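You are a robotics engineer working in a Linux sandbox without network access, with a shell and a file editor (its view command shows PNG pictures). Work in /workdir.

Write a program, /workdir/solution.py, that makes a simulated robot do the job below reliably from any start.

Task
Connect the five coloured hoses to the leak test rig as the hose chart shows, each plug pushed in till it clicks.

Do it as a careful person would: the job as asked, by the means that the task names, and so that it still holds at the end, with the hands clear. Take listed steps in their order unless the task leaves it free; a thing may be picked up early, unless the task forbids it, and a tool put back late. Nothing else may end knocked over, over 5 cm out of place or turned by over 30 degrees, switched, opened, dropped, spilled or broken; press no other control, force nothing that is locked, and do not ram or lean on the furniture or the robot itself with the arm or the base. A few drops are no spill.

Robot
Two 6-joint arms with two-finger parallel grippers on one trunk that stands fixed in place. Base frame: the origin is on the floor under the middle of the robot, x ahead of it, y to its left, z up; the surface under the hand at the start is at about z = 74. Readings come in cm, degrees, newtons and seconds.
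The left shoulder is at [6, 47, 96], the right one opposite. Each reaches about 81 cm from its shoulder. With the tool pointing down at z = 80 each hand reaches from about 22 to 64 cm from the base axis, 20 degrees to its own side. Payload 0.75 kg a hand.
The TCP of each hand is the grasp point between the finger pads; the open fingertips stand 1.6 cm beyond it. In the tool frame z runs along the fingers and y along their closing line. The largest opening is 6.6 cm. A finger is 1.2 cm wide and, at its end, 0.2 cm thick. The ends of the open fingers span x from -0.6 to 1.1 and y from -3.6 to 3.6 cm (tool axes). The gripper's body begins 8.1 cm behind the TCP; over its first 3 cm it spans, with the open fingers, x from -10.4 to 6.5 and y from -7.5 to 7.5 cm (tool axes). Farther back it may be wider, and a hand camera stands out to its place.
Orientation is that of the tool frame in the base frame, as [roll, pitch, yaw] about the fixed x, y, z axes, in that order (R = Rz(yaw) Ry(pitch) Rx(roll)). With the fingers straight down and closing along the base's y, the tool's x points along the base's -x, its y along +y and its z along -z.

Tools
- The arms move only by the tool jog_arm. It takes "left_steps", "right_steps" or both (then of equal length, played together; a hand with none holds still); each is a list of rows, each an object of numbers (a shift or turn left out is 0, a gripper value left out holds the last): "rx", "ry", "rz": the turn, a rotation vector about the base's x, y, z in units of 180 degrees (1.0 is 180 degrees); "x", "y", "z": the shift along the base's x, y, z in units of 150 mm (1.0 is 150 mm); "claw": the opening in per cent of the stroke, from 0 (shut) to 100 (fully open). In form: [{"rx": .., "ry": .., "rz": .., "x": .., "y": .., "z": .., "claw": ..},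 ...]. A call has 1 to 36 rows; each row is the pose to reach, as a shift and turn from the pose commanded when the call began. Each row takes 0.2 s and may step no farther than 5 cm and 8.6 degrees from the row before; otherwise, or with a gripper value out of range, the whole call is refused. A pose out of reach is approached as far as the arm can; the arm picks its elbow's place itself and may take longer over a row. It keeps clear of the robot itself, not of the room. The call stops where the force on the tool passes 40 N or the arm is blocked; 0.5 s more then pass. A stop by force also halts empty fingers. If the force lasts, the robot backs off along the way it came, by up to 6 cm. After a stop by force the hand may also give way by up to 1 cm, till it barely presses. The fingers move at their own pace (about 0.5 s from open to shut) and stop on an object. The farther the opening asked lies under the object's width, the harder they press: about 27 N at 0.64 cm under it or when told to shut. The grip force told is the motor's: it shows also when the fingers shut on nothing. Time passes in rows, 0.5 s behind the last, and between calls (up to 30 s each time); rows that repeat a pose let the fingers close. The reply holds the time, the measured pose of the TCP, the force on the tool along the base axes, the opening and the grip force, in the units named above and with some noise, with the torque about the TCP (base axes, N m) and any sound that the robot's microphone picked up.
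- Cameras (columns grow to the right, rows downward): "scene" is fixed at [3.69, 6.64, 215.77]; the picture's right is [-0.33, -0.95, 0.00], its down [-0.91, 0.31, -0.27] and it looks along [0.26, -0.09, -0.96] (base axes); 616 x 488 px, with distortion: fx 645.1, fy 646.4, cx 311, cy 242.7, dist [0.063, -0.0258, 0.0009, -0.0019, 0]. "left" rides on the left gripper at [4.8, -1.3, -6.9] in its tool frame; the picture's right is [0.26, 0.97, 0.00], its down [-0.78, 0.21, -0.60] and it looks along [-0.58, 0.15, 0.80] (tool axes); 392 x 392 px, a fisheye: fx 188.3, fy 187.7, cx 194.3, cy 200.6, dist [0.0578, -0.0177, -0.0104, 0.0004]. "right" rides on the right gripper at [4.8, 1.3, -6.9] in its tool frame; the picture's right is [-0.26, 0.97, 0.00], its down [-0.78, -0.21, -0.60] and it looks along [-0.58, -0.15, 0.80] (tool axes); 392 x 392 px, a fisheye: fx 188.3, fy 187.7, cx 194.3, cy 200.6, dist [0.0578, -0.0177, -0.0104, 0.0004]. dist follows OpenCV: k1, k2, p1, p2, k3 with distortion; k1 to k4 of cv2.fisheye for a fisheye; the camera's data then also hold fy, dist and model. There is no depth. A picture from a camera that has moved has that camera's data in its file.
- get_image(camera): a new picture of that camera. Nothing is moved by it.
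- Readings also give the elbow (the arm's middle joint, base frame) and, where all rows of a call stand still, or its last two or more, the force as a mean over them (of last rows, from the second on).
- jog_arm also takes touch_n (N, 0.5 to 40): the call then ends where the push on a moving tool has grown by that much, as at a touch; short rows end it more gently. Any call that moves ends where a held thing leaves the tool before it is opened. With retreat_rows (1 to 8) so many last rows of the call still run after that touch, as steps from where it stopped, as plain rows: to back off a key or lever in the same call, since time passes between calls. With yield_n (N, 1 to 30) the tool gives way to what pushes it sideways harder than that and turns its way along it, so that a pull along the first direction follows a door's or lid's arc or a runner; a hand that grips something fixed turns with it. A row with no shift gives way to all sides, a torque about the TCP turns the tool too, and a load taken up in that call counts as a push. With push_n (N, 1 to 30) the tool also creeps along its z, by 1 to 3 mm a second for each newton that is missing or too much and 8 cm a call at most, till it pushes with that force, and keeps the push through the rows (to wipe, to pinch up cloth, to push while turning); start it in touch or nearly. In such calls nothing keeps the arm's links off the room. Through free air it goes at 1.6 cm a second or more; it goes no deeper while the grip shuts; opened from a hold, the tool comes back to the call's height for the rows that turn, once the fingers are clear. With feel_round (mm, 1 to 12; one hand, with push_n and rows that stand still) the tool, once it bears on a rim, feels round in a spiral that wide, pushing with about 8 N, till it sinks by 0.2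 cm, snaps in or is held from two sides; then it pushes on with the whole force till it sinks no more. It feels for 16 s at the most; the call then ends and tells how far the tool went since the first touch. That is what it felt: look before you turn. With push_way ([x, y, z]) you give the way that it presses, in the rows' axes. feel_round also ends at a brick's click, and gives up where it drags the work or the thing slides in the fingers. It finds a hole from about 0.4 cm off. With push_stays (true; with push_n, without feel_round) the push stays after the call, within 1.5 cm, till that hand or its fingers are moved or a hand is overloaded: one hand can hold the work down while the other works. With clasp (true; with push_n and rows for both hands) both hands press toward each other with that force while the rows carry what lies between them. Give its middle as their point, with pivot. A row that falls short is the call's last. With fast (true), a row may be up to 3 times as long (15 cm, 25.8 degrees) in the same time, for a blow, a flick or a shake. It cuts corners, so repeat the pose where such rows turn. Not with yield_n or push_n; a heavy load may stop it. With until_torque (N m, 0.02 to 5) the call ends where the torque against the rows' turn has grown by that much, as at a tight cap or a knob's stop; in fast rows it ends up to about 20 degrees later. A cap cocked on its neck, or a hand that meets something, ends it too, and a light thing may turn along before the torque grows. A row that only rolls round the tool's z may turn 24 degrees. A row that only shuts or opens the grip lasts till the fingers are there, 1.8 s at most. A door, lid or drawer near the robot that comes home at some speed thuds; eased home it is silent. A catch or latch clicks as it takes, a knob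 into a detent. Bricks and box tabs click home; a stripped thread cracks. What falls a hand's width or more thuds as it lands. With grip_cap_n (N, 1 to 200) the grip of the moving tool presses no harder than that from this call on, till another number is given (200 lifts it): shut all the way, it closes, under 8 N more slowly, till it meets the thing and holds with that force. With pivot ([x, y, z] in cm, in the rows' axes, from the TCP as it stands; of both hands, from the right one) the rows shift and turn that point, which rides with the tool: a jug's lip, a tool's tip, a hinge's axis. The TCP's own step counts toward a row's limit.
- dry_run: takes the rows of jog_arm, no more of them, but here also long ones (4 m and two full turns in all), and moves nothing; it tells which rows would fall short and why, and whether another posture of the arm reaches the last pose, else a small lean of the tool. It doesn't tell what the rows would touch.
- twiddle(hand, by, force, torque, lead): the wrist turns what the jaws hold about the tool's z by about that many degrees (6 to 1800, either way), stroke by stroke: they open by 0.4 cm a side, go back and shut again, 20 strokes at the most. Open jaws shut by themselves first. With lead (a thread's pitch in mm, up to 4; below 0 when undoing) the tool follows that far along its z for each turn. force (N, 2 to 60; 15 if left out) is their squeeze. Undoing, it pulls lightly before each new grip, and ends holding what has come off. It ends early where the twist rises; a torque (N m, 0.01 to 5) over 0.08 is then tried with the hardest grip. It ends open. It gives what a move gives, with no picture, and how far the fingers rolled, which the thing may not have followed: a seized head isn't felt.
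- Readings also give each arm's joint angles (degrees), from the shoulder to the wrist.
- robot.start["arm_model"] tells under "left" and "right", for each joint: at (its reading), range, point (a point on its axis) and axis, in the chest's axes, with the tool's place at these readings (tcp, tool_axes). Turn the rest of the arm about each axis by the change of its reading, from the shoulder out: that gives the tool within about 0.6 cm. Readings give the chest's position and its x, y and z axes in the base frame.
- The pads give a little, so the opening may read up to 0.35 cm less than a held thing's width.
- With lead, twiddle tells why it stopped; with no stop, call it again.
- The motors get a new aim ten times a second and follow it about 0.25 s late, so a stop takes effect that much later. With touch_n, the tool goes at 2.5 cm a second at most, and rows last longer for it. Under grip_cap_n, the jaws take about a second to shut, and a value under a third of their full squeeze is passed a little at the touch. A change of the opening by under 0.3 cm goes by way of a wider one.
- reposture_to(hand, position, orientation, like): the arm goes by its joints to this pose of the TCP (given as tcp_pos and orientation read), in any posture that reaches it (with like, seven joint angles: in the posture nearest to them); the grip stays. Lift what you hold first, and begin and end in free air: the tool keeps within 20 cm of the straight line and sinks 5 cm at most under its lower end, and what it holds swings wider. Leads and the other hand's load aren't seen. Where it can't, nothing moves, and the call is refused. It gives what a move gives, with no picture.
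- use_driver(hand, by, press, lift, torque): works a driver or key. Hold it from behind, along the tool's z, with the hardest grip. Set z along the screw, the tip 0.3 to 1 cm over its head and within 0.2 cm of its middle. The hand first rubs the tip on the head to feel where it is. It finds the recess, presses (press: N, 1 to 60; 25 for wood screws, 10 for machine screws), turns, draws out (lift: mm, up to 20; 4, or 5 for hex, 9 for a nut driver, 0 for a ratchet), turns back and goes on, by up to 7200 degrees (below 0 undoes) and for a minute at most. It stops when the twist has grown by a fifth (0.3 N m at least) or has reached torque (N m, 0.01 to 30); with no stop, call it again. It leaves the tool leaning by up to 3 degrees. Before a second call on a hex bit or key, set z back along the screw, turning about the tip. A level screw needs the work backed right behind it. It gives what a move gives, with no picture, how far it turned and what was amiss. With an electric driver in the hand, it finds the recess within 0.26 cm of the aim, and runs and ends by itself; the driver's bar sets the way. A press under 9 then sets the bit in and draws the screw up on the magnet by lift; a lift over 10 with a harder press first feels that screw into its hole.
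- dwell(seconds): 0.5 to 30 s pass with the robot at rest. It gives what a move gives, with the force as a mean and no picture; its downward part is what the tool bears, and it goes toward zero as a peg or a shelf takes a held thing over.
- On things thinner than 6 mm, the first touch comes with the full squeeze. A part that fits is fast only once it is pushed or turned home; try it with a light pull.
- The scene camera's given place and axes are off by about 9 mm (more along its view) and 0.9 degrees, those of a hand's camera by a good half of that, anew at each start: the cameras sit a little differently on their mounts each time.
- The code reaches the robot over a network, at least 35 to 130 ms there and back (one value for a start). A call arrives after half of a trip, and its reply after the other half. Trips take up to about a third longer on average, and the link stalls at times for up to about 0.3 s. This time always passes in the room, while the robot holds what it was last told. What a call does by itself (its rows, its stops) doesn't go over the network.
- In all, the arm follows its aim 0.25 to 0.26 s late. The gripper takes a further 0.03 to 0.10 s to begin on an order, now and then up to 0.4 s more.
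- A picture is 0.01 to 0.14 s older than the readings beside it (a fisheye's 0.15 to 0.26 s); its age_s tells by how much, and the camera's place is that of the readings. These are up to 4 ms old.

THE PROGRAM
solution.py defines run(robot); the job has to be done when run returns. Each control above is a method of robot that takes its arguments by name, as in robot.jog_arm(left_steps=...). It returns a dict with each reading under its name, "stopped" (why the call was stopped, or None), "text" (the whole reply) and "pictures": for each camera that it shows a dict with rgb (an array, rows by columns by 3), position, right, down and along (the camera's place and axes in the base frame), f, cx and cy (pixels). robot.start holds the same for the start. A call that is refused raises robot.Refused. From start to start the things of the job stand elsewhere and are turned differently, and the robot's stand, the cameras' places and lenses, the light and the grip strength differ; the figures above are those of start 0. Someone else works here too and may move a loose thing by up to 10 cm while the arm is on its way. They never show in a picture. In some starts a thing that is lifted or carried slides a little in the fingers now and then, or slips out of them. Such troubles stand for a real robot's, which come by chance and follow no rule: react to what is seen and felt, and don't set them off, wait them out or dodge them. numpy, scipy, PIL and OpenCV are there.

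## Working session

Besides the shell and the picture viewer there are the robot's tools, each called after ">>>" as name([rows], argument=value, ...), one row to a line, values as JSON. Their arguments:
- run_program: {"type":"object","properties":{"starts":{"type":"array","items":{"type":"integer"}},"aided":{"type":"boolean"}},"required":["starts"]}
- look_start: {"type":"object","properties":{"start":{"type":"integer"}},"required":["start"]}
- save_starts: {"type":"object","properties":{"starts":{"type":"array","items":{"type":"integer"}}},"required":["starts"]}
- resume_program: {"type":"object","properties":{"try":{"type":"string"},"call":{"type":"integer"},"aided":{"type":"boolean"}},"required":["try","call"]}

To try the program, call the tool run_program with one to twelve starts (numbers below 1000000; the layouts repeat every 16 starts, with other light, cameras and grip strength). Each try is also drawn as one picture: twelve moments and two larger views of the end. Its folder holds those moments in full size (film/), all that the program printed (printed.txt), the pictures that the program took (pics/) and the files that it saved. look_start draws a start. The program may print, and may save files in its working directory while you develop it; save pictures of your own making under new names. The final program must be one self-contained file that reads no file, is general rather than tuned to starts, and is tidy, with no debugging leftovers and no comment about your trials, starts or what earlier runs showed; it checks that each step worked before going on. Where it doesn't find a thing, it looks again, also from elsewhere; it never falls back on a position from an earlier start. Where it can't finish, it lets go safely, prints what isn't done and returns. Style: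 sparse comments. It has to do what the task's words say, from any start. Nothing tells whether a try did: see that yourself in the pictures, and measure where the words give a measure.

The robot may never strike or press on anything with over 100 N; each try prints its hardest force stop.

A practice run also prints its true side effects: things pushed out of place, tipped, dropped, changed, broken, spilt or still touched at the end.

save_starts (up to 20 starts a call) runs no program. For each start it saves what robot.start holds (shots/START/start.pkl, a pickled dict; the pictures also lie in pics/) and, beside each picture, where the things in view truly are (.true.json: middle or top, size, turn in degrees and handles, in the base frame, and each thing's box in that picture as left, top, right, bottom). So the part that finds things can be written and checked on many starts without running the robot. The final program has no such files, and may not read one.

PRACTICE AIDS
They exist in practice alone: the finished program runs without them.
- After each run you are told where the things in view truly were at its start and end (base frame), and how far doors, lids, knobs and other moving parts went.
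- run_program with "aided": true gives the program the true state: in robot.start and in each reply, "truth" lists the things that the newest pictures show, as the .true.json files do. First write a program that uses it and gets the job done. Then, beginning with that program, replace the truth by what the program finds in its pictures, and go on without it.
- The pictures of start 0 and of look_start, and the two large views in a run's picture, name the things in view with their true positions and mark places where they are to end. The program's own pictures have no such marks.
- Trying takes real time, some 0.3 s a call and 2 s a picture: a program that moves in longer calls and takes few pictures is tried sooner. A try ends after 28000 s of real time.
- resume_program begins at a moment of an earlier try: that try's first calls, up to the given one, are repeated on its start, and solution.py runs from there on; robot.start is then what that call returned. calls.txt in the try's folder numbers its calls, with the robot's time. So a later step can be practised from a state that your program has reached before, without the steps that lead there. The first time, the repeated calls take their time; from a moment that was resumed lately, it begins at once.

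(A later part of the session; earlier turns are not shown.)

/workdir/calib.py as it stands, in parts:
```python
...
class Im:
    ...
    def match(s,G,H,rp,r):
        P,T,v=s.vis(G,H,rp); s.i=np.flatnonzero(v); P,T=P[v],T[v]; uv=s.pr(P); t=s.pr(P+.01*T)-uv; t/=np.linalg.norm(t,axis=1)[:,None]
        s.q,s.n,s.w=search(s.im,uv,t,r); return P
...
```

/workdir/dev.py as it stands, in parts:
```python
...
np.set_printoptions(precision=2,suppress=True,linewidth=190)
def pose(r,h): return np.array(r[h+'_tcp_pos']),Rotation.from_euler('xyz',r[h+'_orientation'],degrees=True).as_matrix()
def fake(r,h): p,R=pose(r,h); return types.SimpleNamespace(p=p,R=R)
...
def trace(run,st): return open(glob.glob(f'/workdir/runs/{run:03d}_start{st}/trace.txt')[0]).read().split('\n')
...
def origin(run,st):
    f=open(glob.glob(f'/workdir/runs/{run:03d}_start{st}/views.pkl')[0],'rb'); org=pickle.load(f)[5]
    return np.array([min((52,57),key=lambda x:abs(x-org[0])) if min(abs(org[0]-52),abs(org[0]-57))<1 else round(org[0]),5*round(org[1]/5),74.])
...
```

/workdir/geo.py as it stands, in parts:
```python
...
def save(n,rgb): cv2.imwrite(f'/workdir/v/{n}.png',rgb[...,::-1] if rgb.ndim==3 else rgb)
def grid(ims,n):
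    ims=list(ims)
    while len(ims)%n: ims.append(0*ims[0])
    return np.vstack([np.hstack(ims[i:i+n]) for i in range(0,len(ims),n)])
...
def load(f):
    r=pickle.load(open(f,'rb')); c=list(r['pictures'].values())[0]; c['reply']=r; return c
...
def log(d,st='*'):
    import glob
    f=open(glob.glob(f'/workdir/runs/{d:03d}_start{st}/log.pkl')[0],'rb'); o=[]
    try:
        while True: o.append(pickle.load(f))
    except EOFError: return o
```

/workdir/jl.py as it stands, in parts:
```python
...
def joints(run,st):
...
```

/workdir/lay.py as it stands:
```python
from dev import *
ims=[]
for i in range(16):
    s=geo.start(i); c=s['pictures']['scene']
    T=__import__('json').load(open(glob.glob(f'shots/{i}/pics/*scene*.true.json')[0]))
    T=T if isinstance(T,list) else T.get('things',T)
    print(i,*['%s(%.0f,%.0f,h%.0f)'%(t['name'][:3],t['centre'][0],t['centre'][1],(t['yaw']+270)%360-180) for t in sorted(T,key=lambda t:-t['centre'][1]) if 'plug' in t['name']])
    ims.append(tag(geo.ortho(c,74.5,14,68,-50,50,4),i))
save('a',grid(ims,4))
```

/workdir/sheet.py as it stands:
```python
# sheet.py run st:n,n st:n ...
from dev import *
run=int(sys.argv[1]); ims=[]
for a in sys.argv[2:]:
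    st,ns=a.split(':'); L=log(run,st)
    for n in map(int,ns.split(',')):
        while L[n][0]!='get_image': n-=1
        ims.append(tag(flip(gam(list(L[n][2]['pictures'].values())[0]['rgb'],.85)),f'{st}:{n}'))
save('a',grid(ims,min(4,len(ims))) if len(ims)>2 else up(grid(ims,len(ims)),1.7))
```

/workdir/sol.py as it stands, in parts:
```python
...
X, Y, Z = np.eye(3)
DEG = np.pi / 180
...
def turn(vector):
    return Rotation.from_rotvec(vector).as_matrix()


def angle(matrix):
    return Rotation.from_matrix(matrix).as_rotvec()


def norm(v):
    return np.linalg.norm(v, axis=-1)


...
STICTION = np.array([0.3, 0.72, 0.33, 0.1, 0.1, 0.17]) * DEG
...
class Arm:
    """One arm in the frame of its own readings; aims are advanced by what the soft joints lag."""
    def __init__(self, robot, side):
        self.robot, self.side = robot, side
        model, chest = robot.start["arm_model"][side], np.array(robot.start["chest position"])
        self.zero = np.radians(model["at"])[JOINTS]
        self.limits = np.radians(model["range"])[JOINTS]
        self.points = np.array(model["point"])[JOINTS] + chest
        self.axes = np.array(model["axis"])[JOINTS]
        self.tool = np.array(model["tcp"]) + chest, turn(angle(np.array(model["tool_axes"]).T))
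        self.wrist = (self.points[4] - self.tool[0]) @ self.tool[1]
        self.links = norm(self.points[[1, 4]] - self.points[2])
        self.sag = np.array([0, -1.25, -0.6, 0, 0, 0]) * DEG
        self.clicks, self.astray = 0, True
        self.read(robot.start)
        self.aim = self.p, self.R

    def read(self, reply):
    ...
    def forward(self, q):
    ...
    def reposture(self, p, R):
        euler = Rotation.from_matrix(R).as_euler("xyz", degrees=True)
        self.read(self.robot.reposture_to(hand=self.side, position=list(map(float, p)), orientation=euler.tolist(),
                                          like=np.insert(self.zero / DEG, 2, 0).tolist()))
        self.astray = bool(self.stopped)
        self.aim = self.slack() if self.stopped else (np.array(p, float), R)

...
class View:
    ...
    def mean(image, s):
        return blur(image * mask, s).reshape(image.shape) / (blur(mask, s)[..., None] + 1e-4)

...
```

View /workdir/v/a.png

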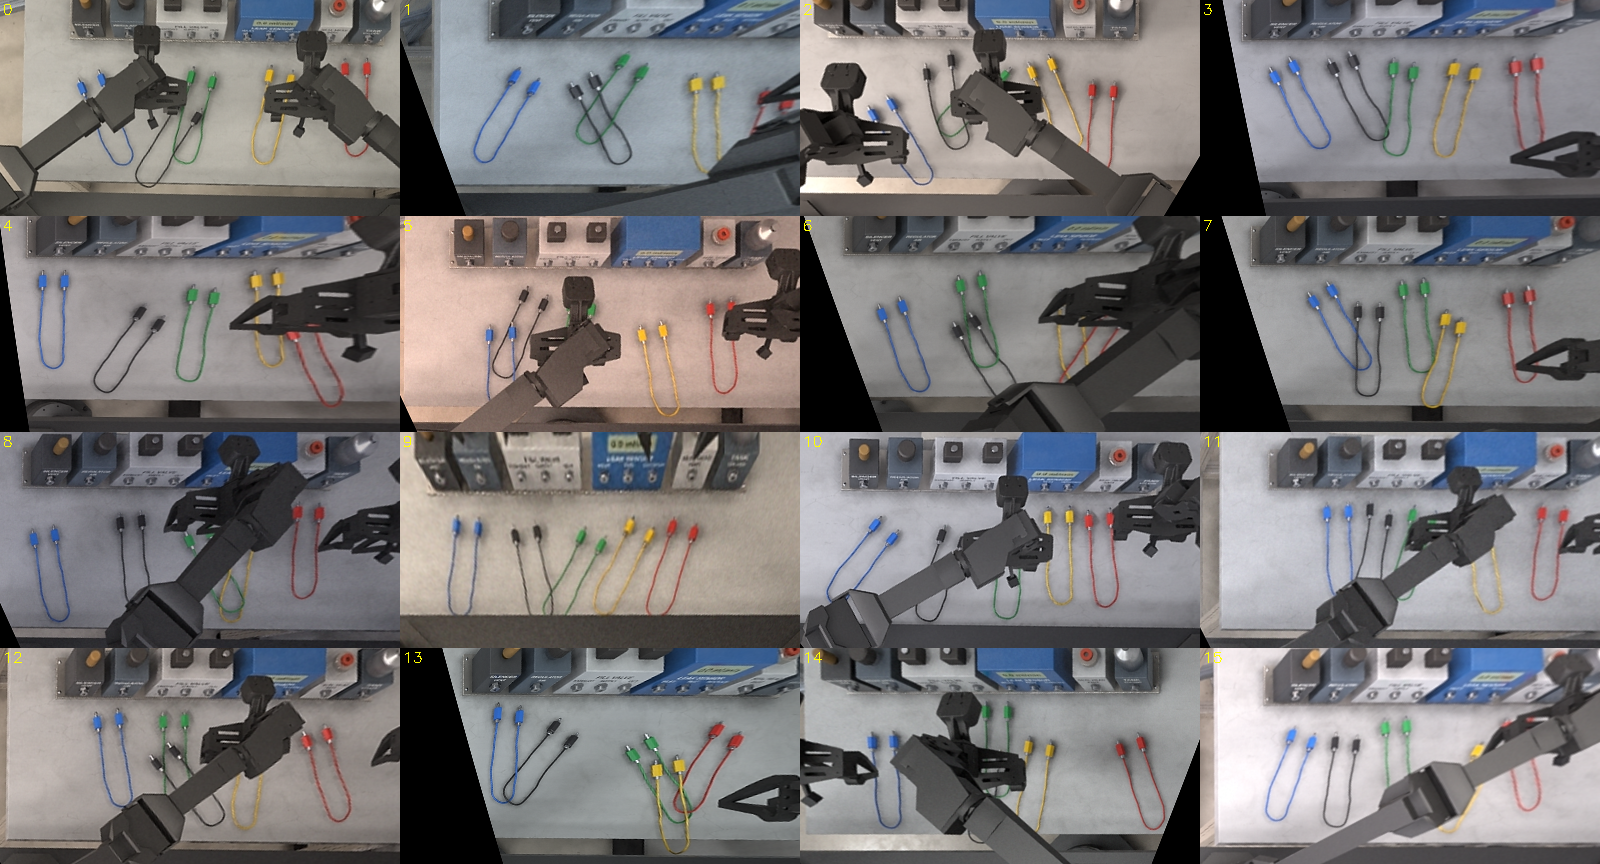

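```bash
cd /workdir && cat > t21.py <<'E'
import sys; sys.argv=['',11]
from jl import *
D=[]
for st in (0,1,2,6,9,13):
    L,J=joints(11,st); last={}
    for i,j in J.items():
        l=last.get(j.h)
        if l is not None and not j.bad and not l.bad and j.rows: D.append((st,i,j.h,l.q,l.c,j.q,j.c,j.p,j.op,j.rows,j.F,l.F,l.p))
        last[j.h]=j
pickle.dump(D,open('D.pkl','wb'))
E
python t21.py; cat > plot.py <<'E'
import numpy as np, cv2
def scatter(x,y,xr,yr,col=None,title='',S=390,g=None):
    im=np.full((S,S,3),255,'u1'); X=lambda v:int((v-xr[0])/(xr[1]-xr[0])*S); Y=lambda v:int(S-(v-yr[0])/(yr[1]-yr[0])*S)
    gx,gy=g or (.5,.5)
    for v in np.arange(np.ceil(xr[0]/gx)*gx,xr[1],gx): cv2.line(im,(X(v),0),(X(v),S),(120,)*3 if abs(v)<1e-9 else (225,)*3)
    for v in np.arange(np.ceil(yr[0]/gy)*gy,yr[1],gy): cv2.line(im,(0,Y(v)),(S,Y(v)),(120,)*3 if abs(v)<1e-9 else (225,)*3)
    P=[(200,0,0),(0,140,0),(0,0,220),(200,140,0),(160,0,180),(0,160,170),(0,0,0),(255,120,160),(120,70,20),(100,220,60),(90,150,255),(130,130,130)]
    for k,(a,b) in enumerate(zip(x,y)):
        if xr[0]<a<xr[1] and yr[0]<b<yr[1]: cv2.circle(im,(X(a),Y(b)),1,P[0 if col is None else int(col[k])%12],-1)
    cv2.putText(im,title,(4,14),0,.5,(0,0,0)); return im
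E
cat > t22.py <<'E'
from dev import *
from plot import *
D=pickle.load(open('D.pkl','rb')); O={st:origin(11,st) for st in (0,1,2,6,9,13)}
D=[d for d in D if d[9]<=2 and abs(d[6]-d[4]).max()>1e-3 and (d[7]-O[d[0]])[0]<-4.9 and d[7][2]>76.5]
print(len(D)); ims=[]
col=[(0,1,2,6,9,13).index(d[0])*2+(d[2]=='left') for d in D]
for j in range(6):
    x=np.array([d[6][j]-d[3][j] for d in D]); y=np.array([d[5][j]-d[3][j] for d in D])
    ims.append(scatter(y,x-y,(-2,2),(-3,1) if j in(1,2) else (-2,2),col,'J%d lag vs dq'%j,520))
save('a',grid(ims,3))
E
python t22.py
```

```text
391
```

View /workdir/v/a.png

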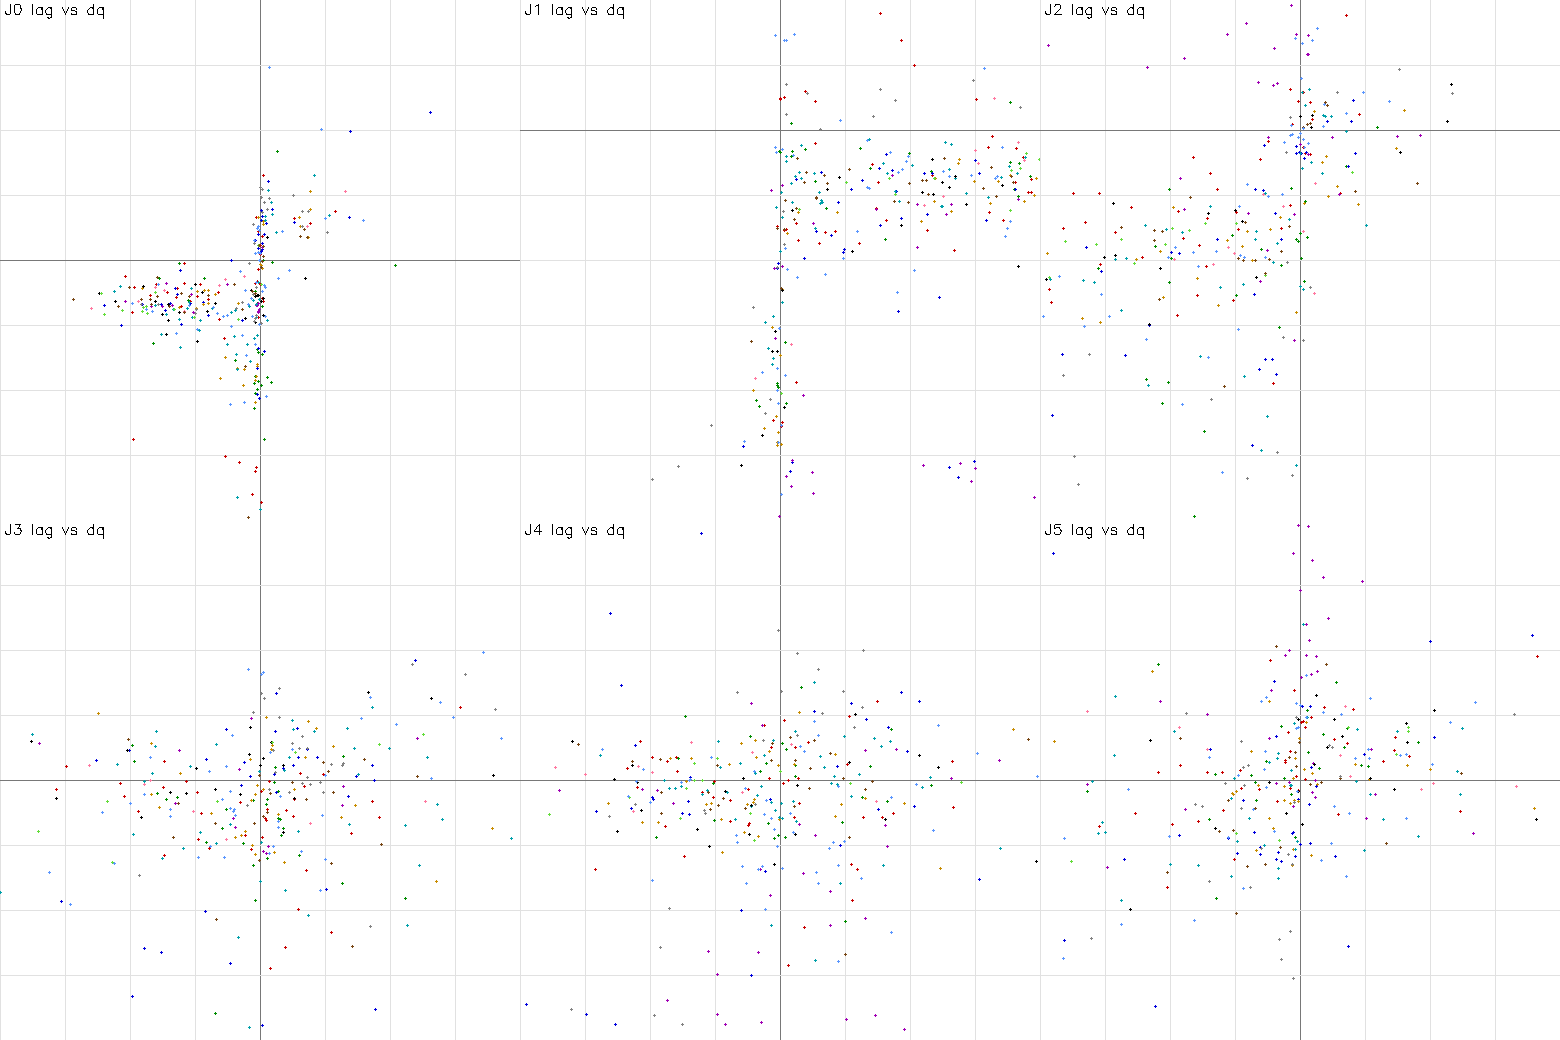

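```bash
cd /workdir && cat > t23.py <<'E'
from dev import *
import re
D={(d[0],d[1]):d for d in pickle.load(open('D.pkl','rb'))}
rows=[]
for st in (0,1,2,6,9,13):
    for l in trace(11,st):
        m=re.match(r'\s*(\d+)\s+(.*)',l)
        if not m: continue
        n,t=int(m[1]),m[2]
        if t.startswith('> insert'): port=int(t[-2])
        if t.startswith('> press_home'): port=None
        if t.startswith('> push'): n0=n
        if t.startswith('< push') and port in (2,3,4,5,6,7) and (st,n0) in D and (st,n0+1) in D:
            a,b=D[st,n0],D[st,n0+1]
            rows.append(('True' in t,st,n0,a[2][0],port,'pre dq',(a[5]-a[3])[:3].round(1),'lag',(a[6]-a[5])[:3].round(1),'| dc',(b[6]-b[4])[:3].round(1),'dq',(b[5]-b[3])[:3].round(1),'dp',(b[7]-b[12]).round(1),b[9]))
for r in sorted(rows,key=lambda r:r[:3]): print(int(r[0]),*r[1:])
E
python t23.py
```

```text
0 0 221 r 5 pre dq [-0.   0.  -0.1] lag [-0.2 -2.3  0. ] | dc [-0.6  2.4 -2.4] dq [-0.3  0.8 -1.7] dp [0.5 0.  0. ] 1
0 0 228 r 5 pre dq [-0.9  0.5 -1.9] lag [-0.2 -0.6 -0.5] | dc [-0.6  1.  -1.7] dq [-0.4  1.1 -1.7] dp [ 0.6  0.  -0.2] 1
0 0 240 r 5 pre dq [-0.  0.  0.] lag [ 0.3 -0.8 -0.1] | dc [-1.2  0.9 -2.4] dq [-0.5  0.7 -1.5] dp [0.6 0.1 0. ] 1
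0 0 376 l 3 pre dq [ 0.   0.  -0.2] lag [ 0.5 -1.9 -1.2] | dc [-1.   2.7 -2.3] dq [-0.   1.1 -2.2] dp [ 0.3 -0.3 -0. ] 2
0 0 384 l 3 pre dq [-0.   0.6 -1.1] lag [-0.1 -0.5 -1.4] | dc [-0.6  1.1 -2.2] dq [-0.1  1.3 -2.5] dp [ 0.3 -0.3 -0.1] 1
0 0 392 l 3 pre dq [-0.   0.3 -0.5] lag [-0.  -0.2 -2. ] | dc [-0.6  1.3 -2.6] dq [-0.   1.2 -2.1] dp [ 0.1 -0.3 -0.2] 1
0 0 399 l 3 pre dq [-0.7  1.2 -2.5] lag [-0.1 -0.4 -1.7] | dc [-0.6  1.3 -2.5] dq [-0.1  1.4 -2.7] dp [ 0.2 -0.3 -0.2] 1
0 1 100 l 3 pre dq [-0.7  1.  -2.2] lag [-0.3 -0.6 -1.2] | dc [-0.6  1.2 -2.4] dq [-0.2  1.1 -2.2] dp [ 0.4 -0.2 -0.1] 1
0 1 108 l 3 pre dq [-0.1  0.3 -0.5] lag [ 0.3 -0.5 -1.3] | dc [-1.   1.3 -2.6] dq [-0.1  1.  -1.8] dp [ 0.3 -0.2 -0.1] 1
0 1 119 l 3 pre dq [ 0.  -0.  -0.1] lag [ 0.3 -2.3 -0.6] | dc [-1.1  2.7 -2.7] dq [-0.1  0.9 -2.2] dp [ 0.2 -0.2  0.1] 2
0 1 127 l 3 pre dq [ 0.1  0.3 -0.4] lag [ 0.4 -0.5 -1.4] | dc [-1.1  1.3 -2.6] dq [-0.1  1.3 -2.8] dp [ 0.2 -0.4 -0. ] 1
0 1 206 r 2 pre dq [ 0.1 -0.3  0.4] lag [ 0.3 -2.4 -0.3] | dc [-1.2  2.7 -3.5] dq [-0.6  0.6 -2.1] dp [ 0.9 -0.   0.5] 2
0 2 469 l 3 pre dq [ 0.   0.  -0.4] lag [ 0.3 -0.7 -1.2] | dc [-1.2  1.1 -1.6] dq [-0.2  0.9 -1.7] dp [ 0.4 -0.3 -0.1] 1
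0 2 476 l 3 pre dq [-1.6  1.3 -4.4] lag [-0.4 -0.6 -1.1] | dc [-0.7  0.9 -2. ] dq [-0.5  0.9 -1.9] dp [ 0.7 -0.1  0. ] 1
0 2 484 l 3 pre dq [-0.8  0.9 -2.1] lag [-0.4 -0.4 -1.4] | dc [-0.6  1.  -2.1] dq [-0.6  1.2 -2.6] dp [ 0.7 -0.2 -0. ] 1
0 6 39 r 7 pre dq [0.2 0.  0. ] lag [ 0.4 -1.7 -0.3] | dc [-1.1  1.9 -2.4] dq [-0.1  0.7 -1.5] dp [ 0.3  0.2 -0. ] 1
0 6 47 r 7 pre dq [-0.   0.1 -0.2] lag [-0.5 -0.6 -0.9] | dc [-0.6  0.9 -1.8] dq [-0.3  0.8 -1.8] dp [ 0.4  0.1 -0.1] 1
0 6 55 r 7 pre dq [-0.   0.2 -0.7] lag [-0.3 -0.4 -1.1] | dc [-0.6  1.  -1.7] dq [-0.1  0.8 -1.5] dp [ 0.2  0.2 -0.1] 1
0 6 63 r 7 pre dq [ 0.   0.3 -0.7] lag [-0.4 -0.4 -1.2] | dc [-0.6  0.9 -1.7] dq [-0.2  0.8 -1.2] dp [ 0.2  0.1 -0.2] 1
0 6 72 r 7 pre dq [ 0.   0.1 -0.2] lag [-0.3 -0.4 -0.9] | dc [-0.6  0.9 -1.7] dq [-0.1  0.8 -1.3] dp [ 0.3  0.2 -0.1] 1
0 6 210 l 2 pre dq [-0.  -0.  -0.1] lag [-0.2 -2.1 -1.1] | dc [-0.6  2.4 -1.9] dq [ 0.1  0.7 -1.9] dp [ 0.3 -0.4  0.2] 2
0 6 326 r 5 pre dq [-0. -0. -0.] lag [-0.3 -2.5 -0.5] | dc [-0.6  2.6 -2.4] dq [-0.3  0.7 -1.9] dp [0.5 0.2 0.2] 2
0 6 334 r 5 pre dq [ 0.3  0.4 -0.6] lag [ 0.6 -0.6 -1.3] | dc [-1.2  1.3 -2.6] dq [-0.3  1.6 -3.2] dp [ 0.5  0.2 -0.1] 1
0 6 345 r 5 pre dq [-0.1  0.   0.1] lag [-0.2 -1.3 -0.4] | dc [-0.6  1.8 -3.1] dq [-0.3  1.  -2.2] dp [0.5 0.2 0.1] 1
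0 6 356 r 5 pre dq [-0.  -0.1  1.2] lag [-0.2 -2.4 -0.1] | dc [-0.6  2.7 -3.7] dq [-0.4  1.  -2.9] dp [0.5 0.2 0.4] 1
0 6 367 r 5 pre dq [ 0.   0.1 -0.6] lag [ 0.  -1.7 -0.7] | dc [-0.8  2.2 -2.3] dq [-0.4  1.1 -1.8] dp [ 0.3 -0.1 -0.3] 2
0 6 528 l 3 pre dq [0.  0.1 0.2] lag [-0.2 -0.5 -0.5] | dc [-0.6  1.1 -2.8] dq [-0.2  1.2 -2.2] dp [ 0.4 -0.  -0.1] 1
0 6 536 l 3 pre dq [ 0.   0.5 -1. ] lag [ 0.2 -0.6 -0.8] | dc [-0.9  1.  -2. ] dq [-0.1  0.6 -1.1] dp [ 0.2 -0.2 -0.1] 1
0 9 138 r 5 pre dq [ 0.1  0.3 -0.8] lag [ 0.3 -0.7 -1. ] | dc [-1.1  1.  -1.9] dq [-0.2  0.7 -1.4] dp [ 0.3  0.2 -0. ] 1
0 9 532 r 7 pre dq [-0.2  0.  -0.3] lag [-0.3 -2.1 -0.7] | dc [-0.6  2.2 -1.3] dq [-0.6  0.6 -1. ] dp [ 0.7 -0.1 -0. ] 2
1 0 34 r 7 pre dq [-0.7  1.2 -2.9] lag [-0.2 -0.6 -0.7] | dc [-0.5  0.9 -1.7] dq [-0.3  0.7 -1.3] dp [ 0.5  0.1 -0. ] 1
1 0 126 l 2 pre dq [-0.2 -0.1 -0.1] lag [-0.4 -2.3 -0.8] | dc [-0.5  2.6 -2.3] dq [-0.5  0.5 -1.3] dp [0.5 0.1 0.1] 2
1 0 184 r 4 pre dq [-0.8  1.3 -3. ] lag [-0.2 -0.9 -0.6] | dc [-0.5  1.1 -2.2] dq [-0.4  0.9 -2. ] dp [0.6 0.  0.2] 1
1 0 314 r 5 pre dq [-0.7  1.3 -2.8] lag [-0.3 -0.7 -0.9] | dc [-0.6  0.7 -1.5] dq [-0.5  0.3 -0.7] dp [ 0.5 -0.1  0.1] 1
1 0 407 l 3 pre dq [-0.   0.2 -0.1] lag [-0.1 -0.2 -1.7] | dc [-0.6  1.2 -2.4] dq [-0.2  1.1 -2.3] dp [ 0.4 -0.3 -0. ] 1
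1 0 629 r 6 pre dq [-0.5  1.  -2.5] lag [-0.3 -0.6 -0.6] | dc [-0.6  0.9 -1.7] dq [-0.5  0.6 -1. ] dp [ 0.6 -0.1 -0.1] 1
1 0 794 r 7 pre dq [-0.4  1.2 -2.7] lag [-0.4 -0.5 -1.1] | dc [-0.6  0.9 -1.7] dq [-0.6  0.8 -1.7] dp [ 0.6  0.  -0.1] 1
1 1 33 r 7 pre dq [-0.7  1.1 -2.3] lag [-0.3 -0.3 -1.3] | dc [-0.5  0.9 -1.9] dq [-0.6  0.9 -1.8] dp [ 0.8 -0.   0. ] 1
1 1 138 l 3 pre dq [-0.1  0.  -0. ] lag [-0.3 -0.6 -0.9] | dc [-0.6  1.2 -2.6] dq [-0.2  1.2 -2.2] dp [ 0.4 -0.1 -0.2] 1
1 1 218 r 2 pre dq [0.  0.1 0.4] lag [ 0.3 -2.6 -0.2] | dc [-1.1  3.2 -3.9] dq [-0.4  0.8 -1.9] dp [0.4 0.  0.1] 2
1 1 297 r 4 pre dq [-0.9  1.6 -4.3] lag [-0.4 -1.1 -0.4] | dc [-0.6  1.1 -2.2] dq [-0.5  1.1 -2.1] dp [ 0.7  0.  -0. ] 1
1 1 358 r 5 pre dq [-0.9  0.9 -2. ] lag [-0.3 -1.4  0.3] | dc [-0.6  0.9 -1.7] dq [-0.4  1.  -1.9] dp [0.7 0.  0. ] 1
1 1 466 r 6 pre dq [-0.9  1.  -2.2] lag [-0.3 -0.6 -0.8] | dc [-0.6  0.9 -1.8] dq [-0.4  0.9 -1.8] dp [ 0.7 -0.1  0. ] 1
1 2 37 r 7 pre dq [-0.   0.   0.8] lag [-0.4 -1.1 -0.1] | dc [-0.6  1.4 -2.7] dq [-0.7  0.9 -1.6] dp [ 0.6 -0.2 -0.2] 1
1 2 126 l 4 pre dq [-0.7  1.4 -2.1] lag [-0.4 -0.4 -1.3] | dc [-0.6  1.1 -2.3] dq [-0.2  1.  -2.2] dp [ 0.3 -0.1  0. ] 1
1 2 163 r 5 pre dq [-0.7  1.1 -2.3] lag [-0.3 -0.6 -1.3] | dc [-0.6  1.3 -2.7] dq [-0.7  1.4 -2.8] dp [0.9 0.  0. ] 1
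1 2 199 r 6 pre dq [-0.7  1.1 -2.5] lag [-0.2 -0.9 -0.6] | dc [-0.6  1.2 -2.3] dq [-0.4  1.1 -2.3] dp [0.7 0.  0. ] 1
1 2 261 l 2 pre dq [-1.1  1.2 -2.4] lag [-0.2 -0.6 -0.9] | dc [-0.5  0.9 -1.9] dq [-0.3  0.7 -1.4] dp [ 0.6 -0.1  0.1] 1
1 2 494 l 3 pre dq [0.1 0.1 0. ] lag [ 0.2 -0.4 -1.2] | dc [-1.2  1.  -1.9] dq [-0.5  0.7 -1.2] dp [ 0.6  0.1 -0.1] 1
1 6 80 r 7 pre dq [ 0.1  0.2 -0.6] lag [ 0.5 -0.7 -1. ] | dc [-1.2  1.  -1.8] dq [-0.2  0.6 -1.2] dp [0.4 0.2 0. ] 1
1 6 218 l 2 pre dq [-0.   0.4 -0.5] lag [-0.2 -0.3 -1.4] | dc [-0.5  1.  -2.1] dq [-0.3  1.1 -2.2] dp [ 0.6 -0.2 -0. ] 1
1 6 287 r 4 pre dq [-0.6  0.9 -2.4] lag [-0.4 -0.7 -1.2] | dc [-0.7  1.2 -2.6] dq [-0.7  1.1 -2.3] dp [ 0.8 -0.1  0. ] 1
1 6 378 r 5 pre dq [ 0.  -0.   0.2] lag [-0.  -2.8  0.7] | dc [-0.9  2.7 -3.1] dq [-0.4  0.6 -1.5] dp [0.4 0.  0.1] 2
1 6 410 r 6 pre dq [-0.1  0.3 -0.4] lag [-0.3 -0.6 -0.9] | dc [-0.6  1.  -1.9] dq [-0.6  0.9 -1.8] dp [ 0.7 -0.1  0. ] 1
1 6 544 l 3 pre dq [-0.   0.6 -0.7] lag [-0.2 -0.5 -1.4] | dc [-0.6  1.1 -2.2] dq [-0.4  0.9 -1.6] dp [ 0.5 -0.  -0.1] 1
1 9 34 r 7 pre dq [-1.   1.  -2.3] lag [-0.2 -0.6 -0.9] | dc [-0.6  0.8 -1.6] dq [-0.4  0.7 -1.4] dp [0.6 0.1 0. ] 1
1 9 102 l 4 pre dq [-0.   0.   0.4] lag [ 0.1 -2.  -0.3] | dc [-1.1  2.2 -2.3] dq [-0.6  0.6 -1.7] dp [0.6 0.  0.2] 2
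1 9 149 r 5 pre dq [ 0.  -0.   0.4] lag [ 0.  -0.8 -0.5] | dc [-0.9  1.  -2.9] dq [-0.3  1.1 -2.4] dp [0.5 0.1 0.1] 1
1 9 233 r 6 pre dq [-0.6  1.  -2. ] lag [-0.2 -0.6 -1. ] | dc [-0.6  0.8 -1.8] dq [-0.5  0.7 -1.6] dp [0.7 0.1 0.1] 1
1 9 334 l 2 pre dq [-1.2  1.2 -2.5] lag [-0.3 -0.4 -1. ] | dc [-0.6  0.8 -1.6] dq [-0.6  0.8 -1.5] dp [ 0.7 -0.1  0. ] 1
1 9 365 l 3 pre dq [ 0.2  0.1 -0.3] lag [ 0.4 -2.  -0.6] | dc [-1.3  2.2 -1.3] dq [-0.5  0.3 -0.6] dp [0.4 0.  0. ] 2
1 9 541 r 7 pre dq [0.  0.1 0.2] lag [ 0.1 -0.6  0.2] | dc [-1.2  0.7 -2. ] dq [-0.6  0.5 -0.6] dp [ 0.6 -0.2 -0.1] 1
1 13 33 r 7 pre dq [-0.8  1.3 -2.6] lag [-0.4 -0.4 -1.5] | dc [-0.5  1.  -2. ] dq [-0.4  0.9 -1.7] dp [ 0.6  0.  -0. ] 1
1 13 215 r 4 pre dq [ 0.   0.3 -0.5] lag [-0.3 -0.5 -1.2] | dc [-0.6  1.2 -2.4] dq [-0.6  1.  -1.8] dp [ 0.7 -0.1 -0.1] 1
1 13 349 l 2 pre dq [-0. -0.  0.] lag [-0.4 -1.1 -1.6] | dc [-0.5  2.5 -2.9] dq [-0.4  1.1 -1.6] dp [ 0.5 -0.  -0.2] 1
1 13 385 l 3 pre dq [-0.1  0.3 -0.7] lag [-0.3  0.  -2.1] | dc [-0.5  1.1 -2.2] dq [-0.5  0.9 -1.7] dp [0.7 0.1 0. ] 1
1 13 566 r 6 pre dq [0.2 0.  0. ] lag [ 0.2 -2.8  0.4] | dc [-1.2  2.3 -2.4] dq [-0.3  0.6 -1.3] dp [0.5 0.1 0.1] 2
```

```bash
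cd /workdir && cat > t24.py <<'E'
from dev import *
from plot import *
ims=[]
for st in (0,6,9):
  L=log(11,st)
  for hh in ('left','right'):
    aim=None; E=[]
    for i,(n,kw,r) in enumerate(L):
        if n=='reposture_to' and kw['hand']==hh: aim=np.array(kw['position']),Rotation.from_euler('xyz',kw['orientation'],degrees=True).as_matrix()
        elif n=='jog_arm' and hh+'_steps' in kw:
            w=kw[hh+'_steps'][-1]; aim=aim[0]+15*np.array([w[k] for k in 'xyz']),turn(np.pi*np.array([w['r'+k] for k in 'xyz']))@aim[1]
            p,R=pose(r,hh); E.append(np.r_[i,angle(R.T@aim[1])/DEG])
    E=np.array(E); ims.append(scatter(np.tile(E[:,0],3),E[:,1:].T.ravel(),(0,850),(-3,3),np.repeat([0,1,2],len(E)),f'{st} {hh}',500,(100,1)))
save('a',grid(ims,3)); print(L[34][2]['text'][:1500]); print(L[34][1])
E
python t24.py; sed -n 30,36p runs/011_start9/calls.txt | cut -c1-300
```

```text
clock: 47.7
left_tcp_pos: [35.4, 38.1, 95.37]
left_orientation: [179.8, 8.5, -178.7]
left_force: [2.8, -1.7, -0.3]
left_ft_torque: [0.02, -0.02, 0.08]
left_opening: 6.59
left_grip_force: 0.0
left_joint angles: [18.8, -10.8, 0.0, 123.3, -3.5, 59.7, 21.7]
left_elbow: [6.21, 46.92, 126.6]
right_tcp_pos: [46.98, -10.78, 80.3]
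right_orientation: [179.5, 26.7, 179.9]
right_force: [-7.2, -7.7, 2.4]
right_ft_torque: [0.08, -0.07, -0.04]
right_opening: 1.7
right_grip_force: 32.9
right_joint angles: [48.4, 39.4, 0.0, 85.6, -30.7, 40.3, 69.4]
right_elbow: [21.71, -29.31, 115.39]
right joints allow a turn about the tool's z of: [100.0, -240.0]
chest position: [0.01, -0.01, 96.0]
chest axes: [[1.0, 0.0, 0.0], [0.0, 1.0, 0.0], [0.0, 0.0, 1.0]]
head pan, tilt: [18.8, 55.0]
{'right_steps': [{'x': 0.029443949349751128, 'y': 0.003289808268401965, 'z': 0.0029853848482465158, 'rx': 0.0005205974882781864, 'ry': 0.0010942207623797873, 'rz': 0.00034302132182544736}, {'x': 0.058887898699502256, 'y': 0.006579616536803811, 'z': 0.005970769696492084, 'rx': 0.0010411949765563706, 'ry': 0.0021884415247595797, 'rz': 0.0006860426436508941}]}
30 41.6 s get_image
31 44.2 s jog_arm
32 45.2 s dwell
33 45.3 s get_image
34 47.7 s jog_arm
35 48.5 s jog_arm
36 49.5 s jog_arm
```

View /workdir/v/a.png

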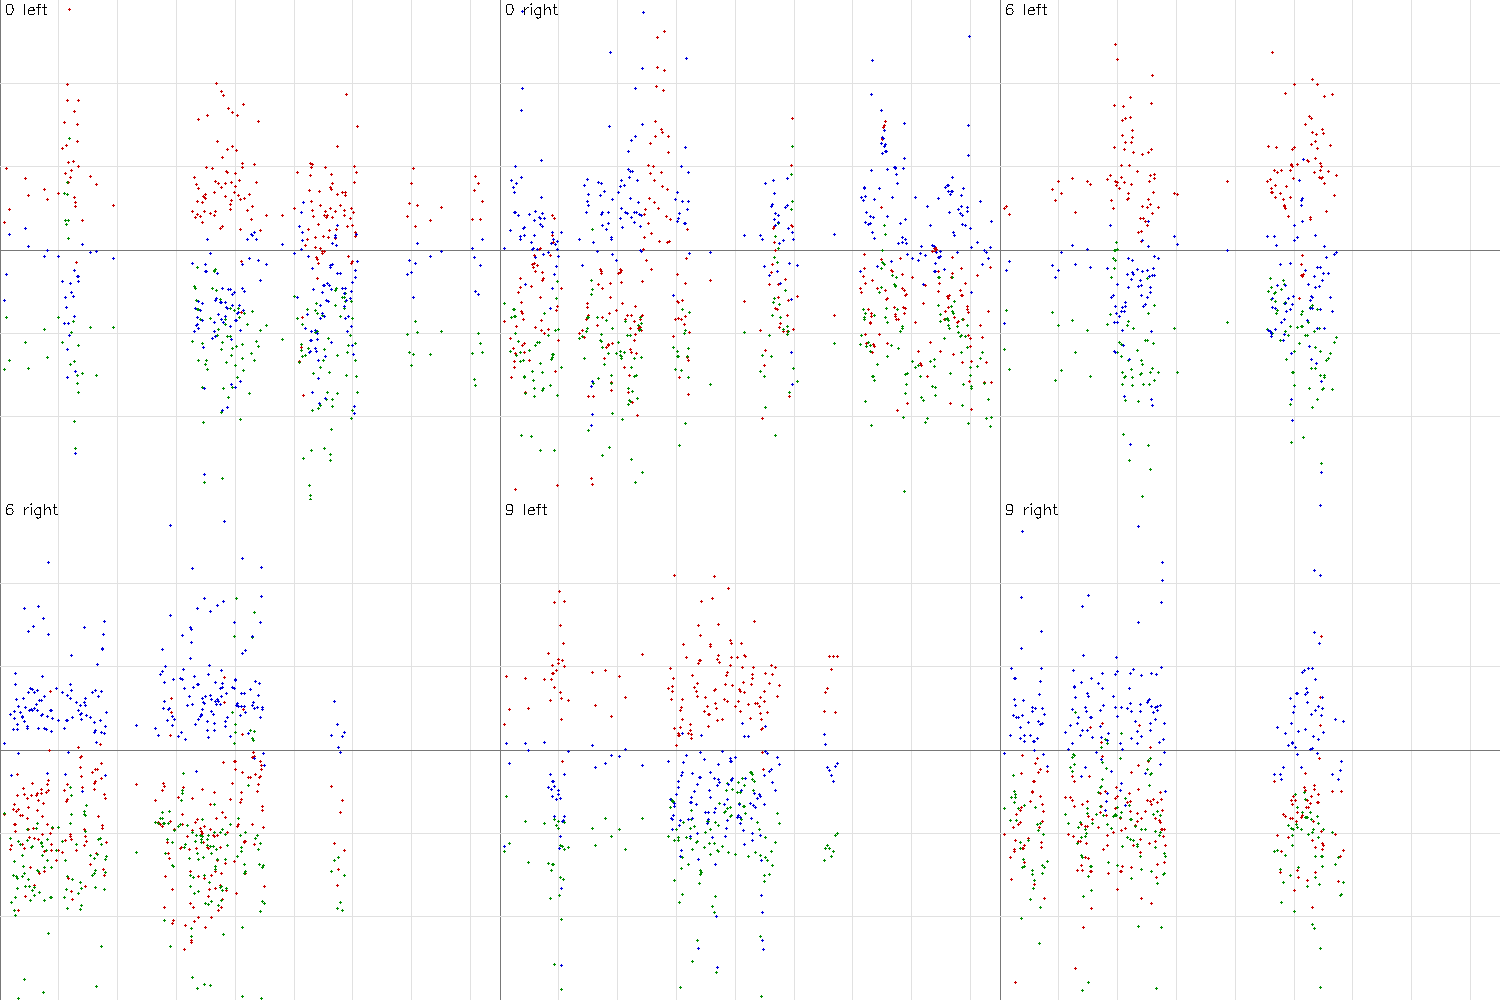

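```bash
cd /workdir; python acts.py 11 13 | cut -c1-170 | head -40; which gcc cc g++; python -c "import mujoco" ; python -c "import numba"; python --version
```

```text
start 13
15 gre (-12,-7,h33) R[t25 h32 r0 a-0.3] ins7@26 OK 
46 gre (-14,-2,h29) R[t30 h14 r0 a-0.3] ins9@57 OK 
75 yel (-12,-24,h20) R[t20 h20 r-12 a-0.3] !not gripped well 
96 yel (-12,-21,h38) R[t30 h68 r0 a-0.3] ins5@109 STOP@121 x STOP@131 x STOP@143 x STOP@155 x STOP@167 x STOP@179 x put@181 
191 yel (-13,-10,h29) R[t35 h14 r-12 a-0.3] ins4@207 OK 
229 yel ! it seemed to be 
237 yel (-2,-6,h55) R[t35 h40 r-24 a-0.3] SLIP@248 
256 yel (-2,-6,h58) R[t40 h27 r-24 a-0.3] SLIP@267 
275 yel (-2,-6,h62) R[t30 h31 r-24 a-0.3] SLIP@286 
294 bla (-8,16,h-37) L[t30 h-36 r0 a-0.3] ins0@306 OK 
326 bla (-12,12,h-50) L[t30 h-49 r0 a-0.3] ins2@338 OK 
362 blu (-2,26,h-43) L[t30 h-27 r24 a-1.0] ins3@376 STOP@390 OK 
400 blu search g- ! it seemed to be 
411 blu ! it seemed to be 
419 blu search g- 
471 blu search g- 
523 red (-6,-34,h-52) R[t30 h-36 r0 a-0.3] BURD put@536 
545 red (-2,-22,h-1) R[t40 h-16 r12 a-0.3] ins6@558 OK 
579 red (-7,-34,h-40) R[t30 h-39 r0 a-0.3] ins8@592 x STOP@620 x x x x x put@667 
677 red (-10,-30,h-68) R[t35 h-67 r0 a-0.3] !not gripped well 
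698 red (-13,-31,h-85) R[t35 h-70 r0 a-0.3] ins8@709 OK 
729 blu search g- 
781 blu search g- 
833 yel (-2,-1,h73) R[t40 h43 r-24 a-0.3] !not gripped well 
850 yel (-2,-0,h74) R[t40 h43 r-24 a-1.0] SLIP@862 
871 blu search g- 
923 blu search g- 
975 yel search g- (-2,0,h72) R[t20 h56 r-24 a-0.3] SLIP@989 !not gripped well 
998 yel search g- (-2,1,h76) R[t35 h45 r-24 a-0.3] !not gripped well 
1022 blu search g- 
1074 blu search g- 
1126 blu search g- 
1178 blu search g- 
1230 yel search g-.37 home(right, 5, -0.37) (-1,1,h90) R[t25 h59 r-24 a-0.3] !not gripped well 
1263 yel (-1,1,h87) R[t25 h56 r-24 a-1.0] SLIP@1275 
1284 yel search g- (-2,2,h86) R[t35 h55 r-24 a-1.0] !not gripped well 
1306 yel search g- !ug where it lies 
1314 yel !ug where it lies 
1318 yel !ug where it lies 
Python 3.13.15which: no gcc in (/usr/local/sbin:/usr/local/bin:/usr/sbin:/usr/bin:/sbin:/bin)
which: no cc in (/usr/local/sbin:/usr/local/bin:/usr/sbin:/usr/bin:/sbin:/bin)
which: no g++ in (/usr/local/sbin:/usr/local/bin:/usr/sbin:/usr/bin:/sbin:/bin)
Traceback (most recent call last):
  File "<string>", line 1, in <module>
    import numba
ModuleNotFoundError: No module named 'numba'
```

```bash
cd /workdir && python -c "import mujoco; print(mujoco.__version__)"; python sheet.py 11 13:397,404,408,416,232,241,118,618
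```

```text
3.10.0
```

View /workdir/v/a.png

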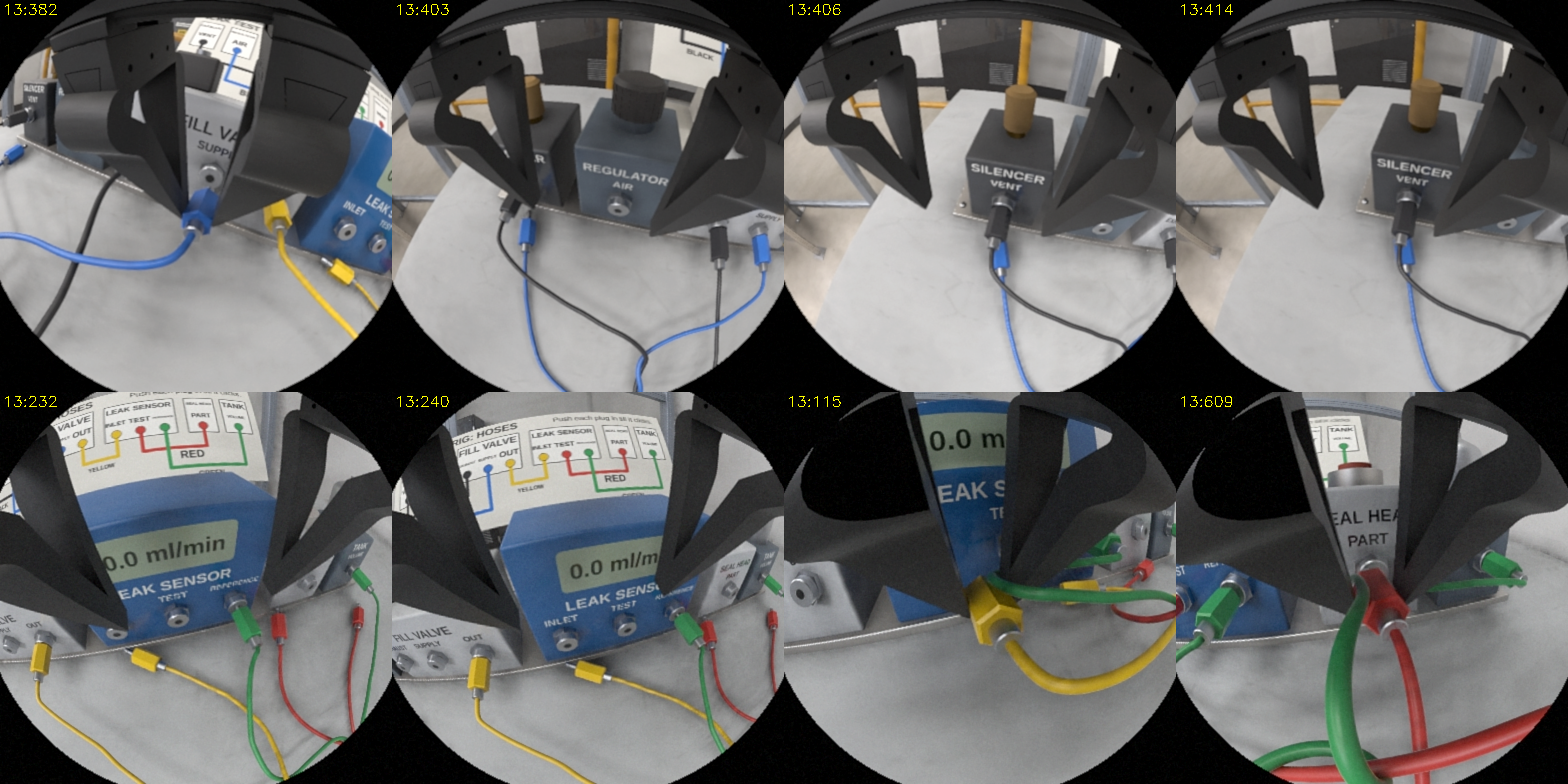

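```bash
cd /workdir
cat > t25.py <<'E'
from dev import *
from plot import *
D=pickle.load(open('D.pkl','rb')); E=[]
for st in (0,1,2,6,9,13):
    L=log(11,st); rb=types.SimpleNamespace(start=L[0][2]); A={h:Arm(rb,h) for h in('left','right')}; org=origin(11,st)
    T={int(l[:4]):l for l in trace(11,st) if '> push' in l or '< push' in l}; inpush=set(); a=None
    for n,l in sorted(T.items()):
        if '> push' in l: a=n
        else: inpush|=set(range(a+1,n+1))
    for d in D:
        if d[0]!=st: continue
        i=d[1]; a=A[d[2]]; q2=None
        if i+1<len(L) and L[i+1][0]=='dwell': a.read(L[i+1][2]); q2=a.q/DEG
        E.append(types.SimpleNamespace(st=st,i=i,h=d[2],q0=d[3],c0=d[4],q=d[5],c=d[6],q2=q2,p=d[7]-org,dp=d[7]-d[12],op=d[8],rows=d[9],push=i in inpush,J=a.forward(d[5]*DEG)[2][:3]*DEG))
pickle.dump(E,open('E.pkl','wb'))
F=[e for e in E if e.q2 is not None and norm(e.dp)<2 and e.op<2 and e.p[2]>4]
print(len(F),'creep rms',np.sqrt(np.mean([(e.q2-e.q)**2 for e in F],0)).round(3),np.sqrt(np.mean([(e.J@(e.q2-e.q))**2 for e in F],0)).round(3))
E
python t25.py; cat > t26.py <<'E'
from dev import *
from scipy.optimize import minimize
E=pickle.load(open('E.pkl','rb'))
def ev(w,g0,g1,dist,verbose=False):
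    S={}; err=[]; M=[]
    for e in E:
        s=S.setdefault((e.st,e.h),np.array([0,-1.25,-.6,0,0,0.]))
        if e.push or e.p[2]<2.2 or abs(e.c-e.c0).max()<1e-3: continue
        dq=e.q-e.q0; sense=np.sign(dq)*(abs(dq)>.15); d=norm(e.dp)
        if d<1.6 and e.op<2 and e.p[2]>4 and e.dp[0]>.45 and not(e.st==13 and 100<e.i<190):
            pred=np.clip(e.q0,e.c-s-w,e.c-s+w); err.append(e.J@(e.q-pred)); M.append(e.q-pred)
        s+=(g0 if d<dist else g1)*np.clip(e.c-e.q-s-sense*w,-1,1)*abs(sense)
    err=np.array(err); r=np.sqrt(np.mean(np.minimum(err**2,.3**2),0))
    if verbose: print(len(err),r.round(3),np.mean(err,0),np.std(M,0)); 
    return np.hypot(r[1],r[2]) if not verbose else np.array(M)
w=STICTION/DEG
for g in (.1,.2,.3,.5,.7,1): print(g,end=' '); M=ev(w,g,0,2.5,True)
print(np.corrcoef(ev(w,.3,0,2.5,True).T))
r=minimize(lambda x:ev(abs(x[:6]),x[6],x[7],2.5),np.r_[w,.4,.1],method='Powell',options=dict(maxfev=400)); print(r.x); ev(abs(r.x[:6]),*r.x[6:],2.5,True)
E
python t26.py
```

```text
95 creep rms [0.04 0.06 0.13 0.23 0.12 0.2 ] [0.03 0.03 0.02]
0.1 130 [0.1  0.14 0.16] [-0.03 -0.02 -0.09] [0.2  0.23 0.4  0.39 0.32 0.43]
0.2 130 [0.11 0.13 0.16] [-0.04 -0.03 -0.09] [0.2  0.22 0.37 0.38 0.32 0.43]
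0.3 130 [0.11 0.13 0.16] [-0.04 -0.03 -0.08] [0.2  0.22 0.36 0.38 0.31 0.44]
0.5 130 [0.11 0.13 0.16] [-0.04 -0.03 -0.07] [0.19 0.23 0.36 0.39 0.32 0.46]
0.7 130 [0.11 0.13 0.15] [-0.04 -0.03 -0.06] [0.19 0.24 0.37 0.42 0.33 0.5 ]
1 130 [0.13 0.13 0.15] [-0.04 -0.03 -0.04] [0.19 0.27 0.4  0.49 0.36 0.57]
130 [0.11 0.13 0.16] [-0.04 -0.03 -0.08] [0.2  0.22 0.36 0.38 0.31 0.44]
[[ 1.   -0.02 -0.21  0.09 -0.08 -0.03]
 [-0.02  1.   -0.69  0.24  0.64 -0.24]
 [-0.21 -0.69  1.   -0.52 -0.67  0.54]
 [ 0.09  0.24 -0.52  1.    0.25 -0.9 ]
 [-0.08  0.64 -0.67  0.25  1.   -0.22]
 [-0.03 -0.24  0.54 -0.9  -0.22  1.  ]]
[ 0.25  0.81  0.36  0.   -0.02  5.17  0.89  0.61]
130 [0.13 0.1  0.11] [ 0.03 -0.02 -0.04] [0.17 0.24 0.39 0.45 0.36 2.02]
```

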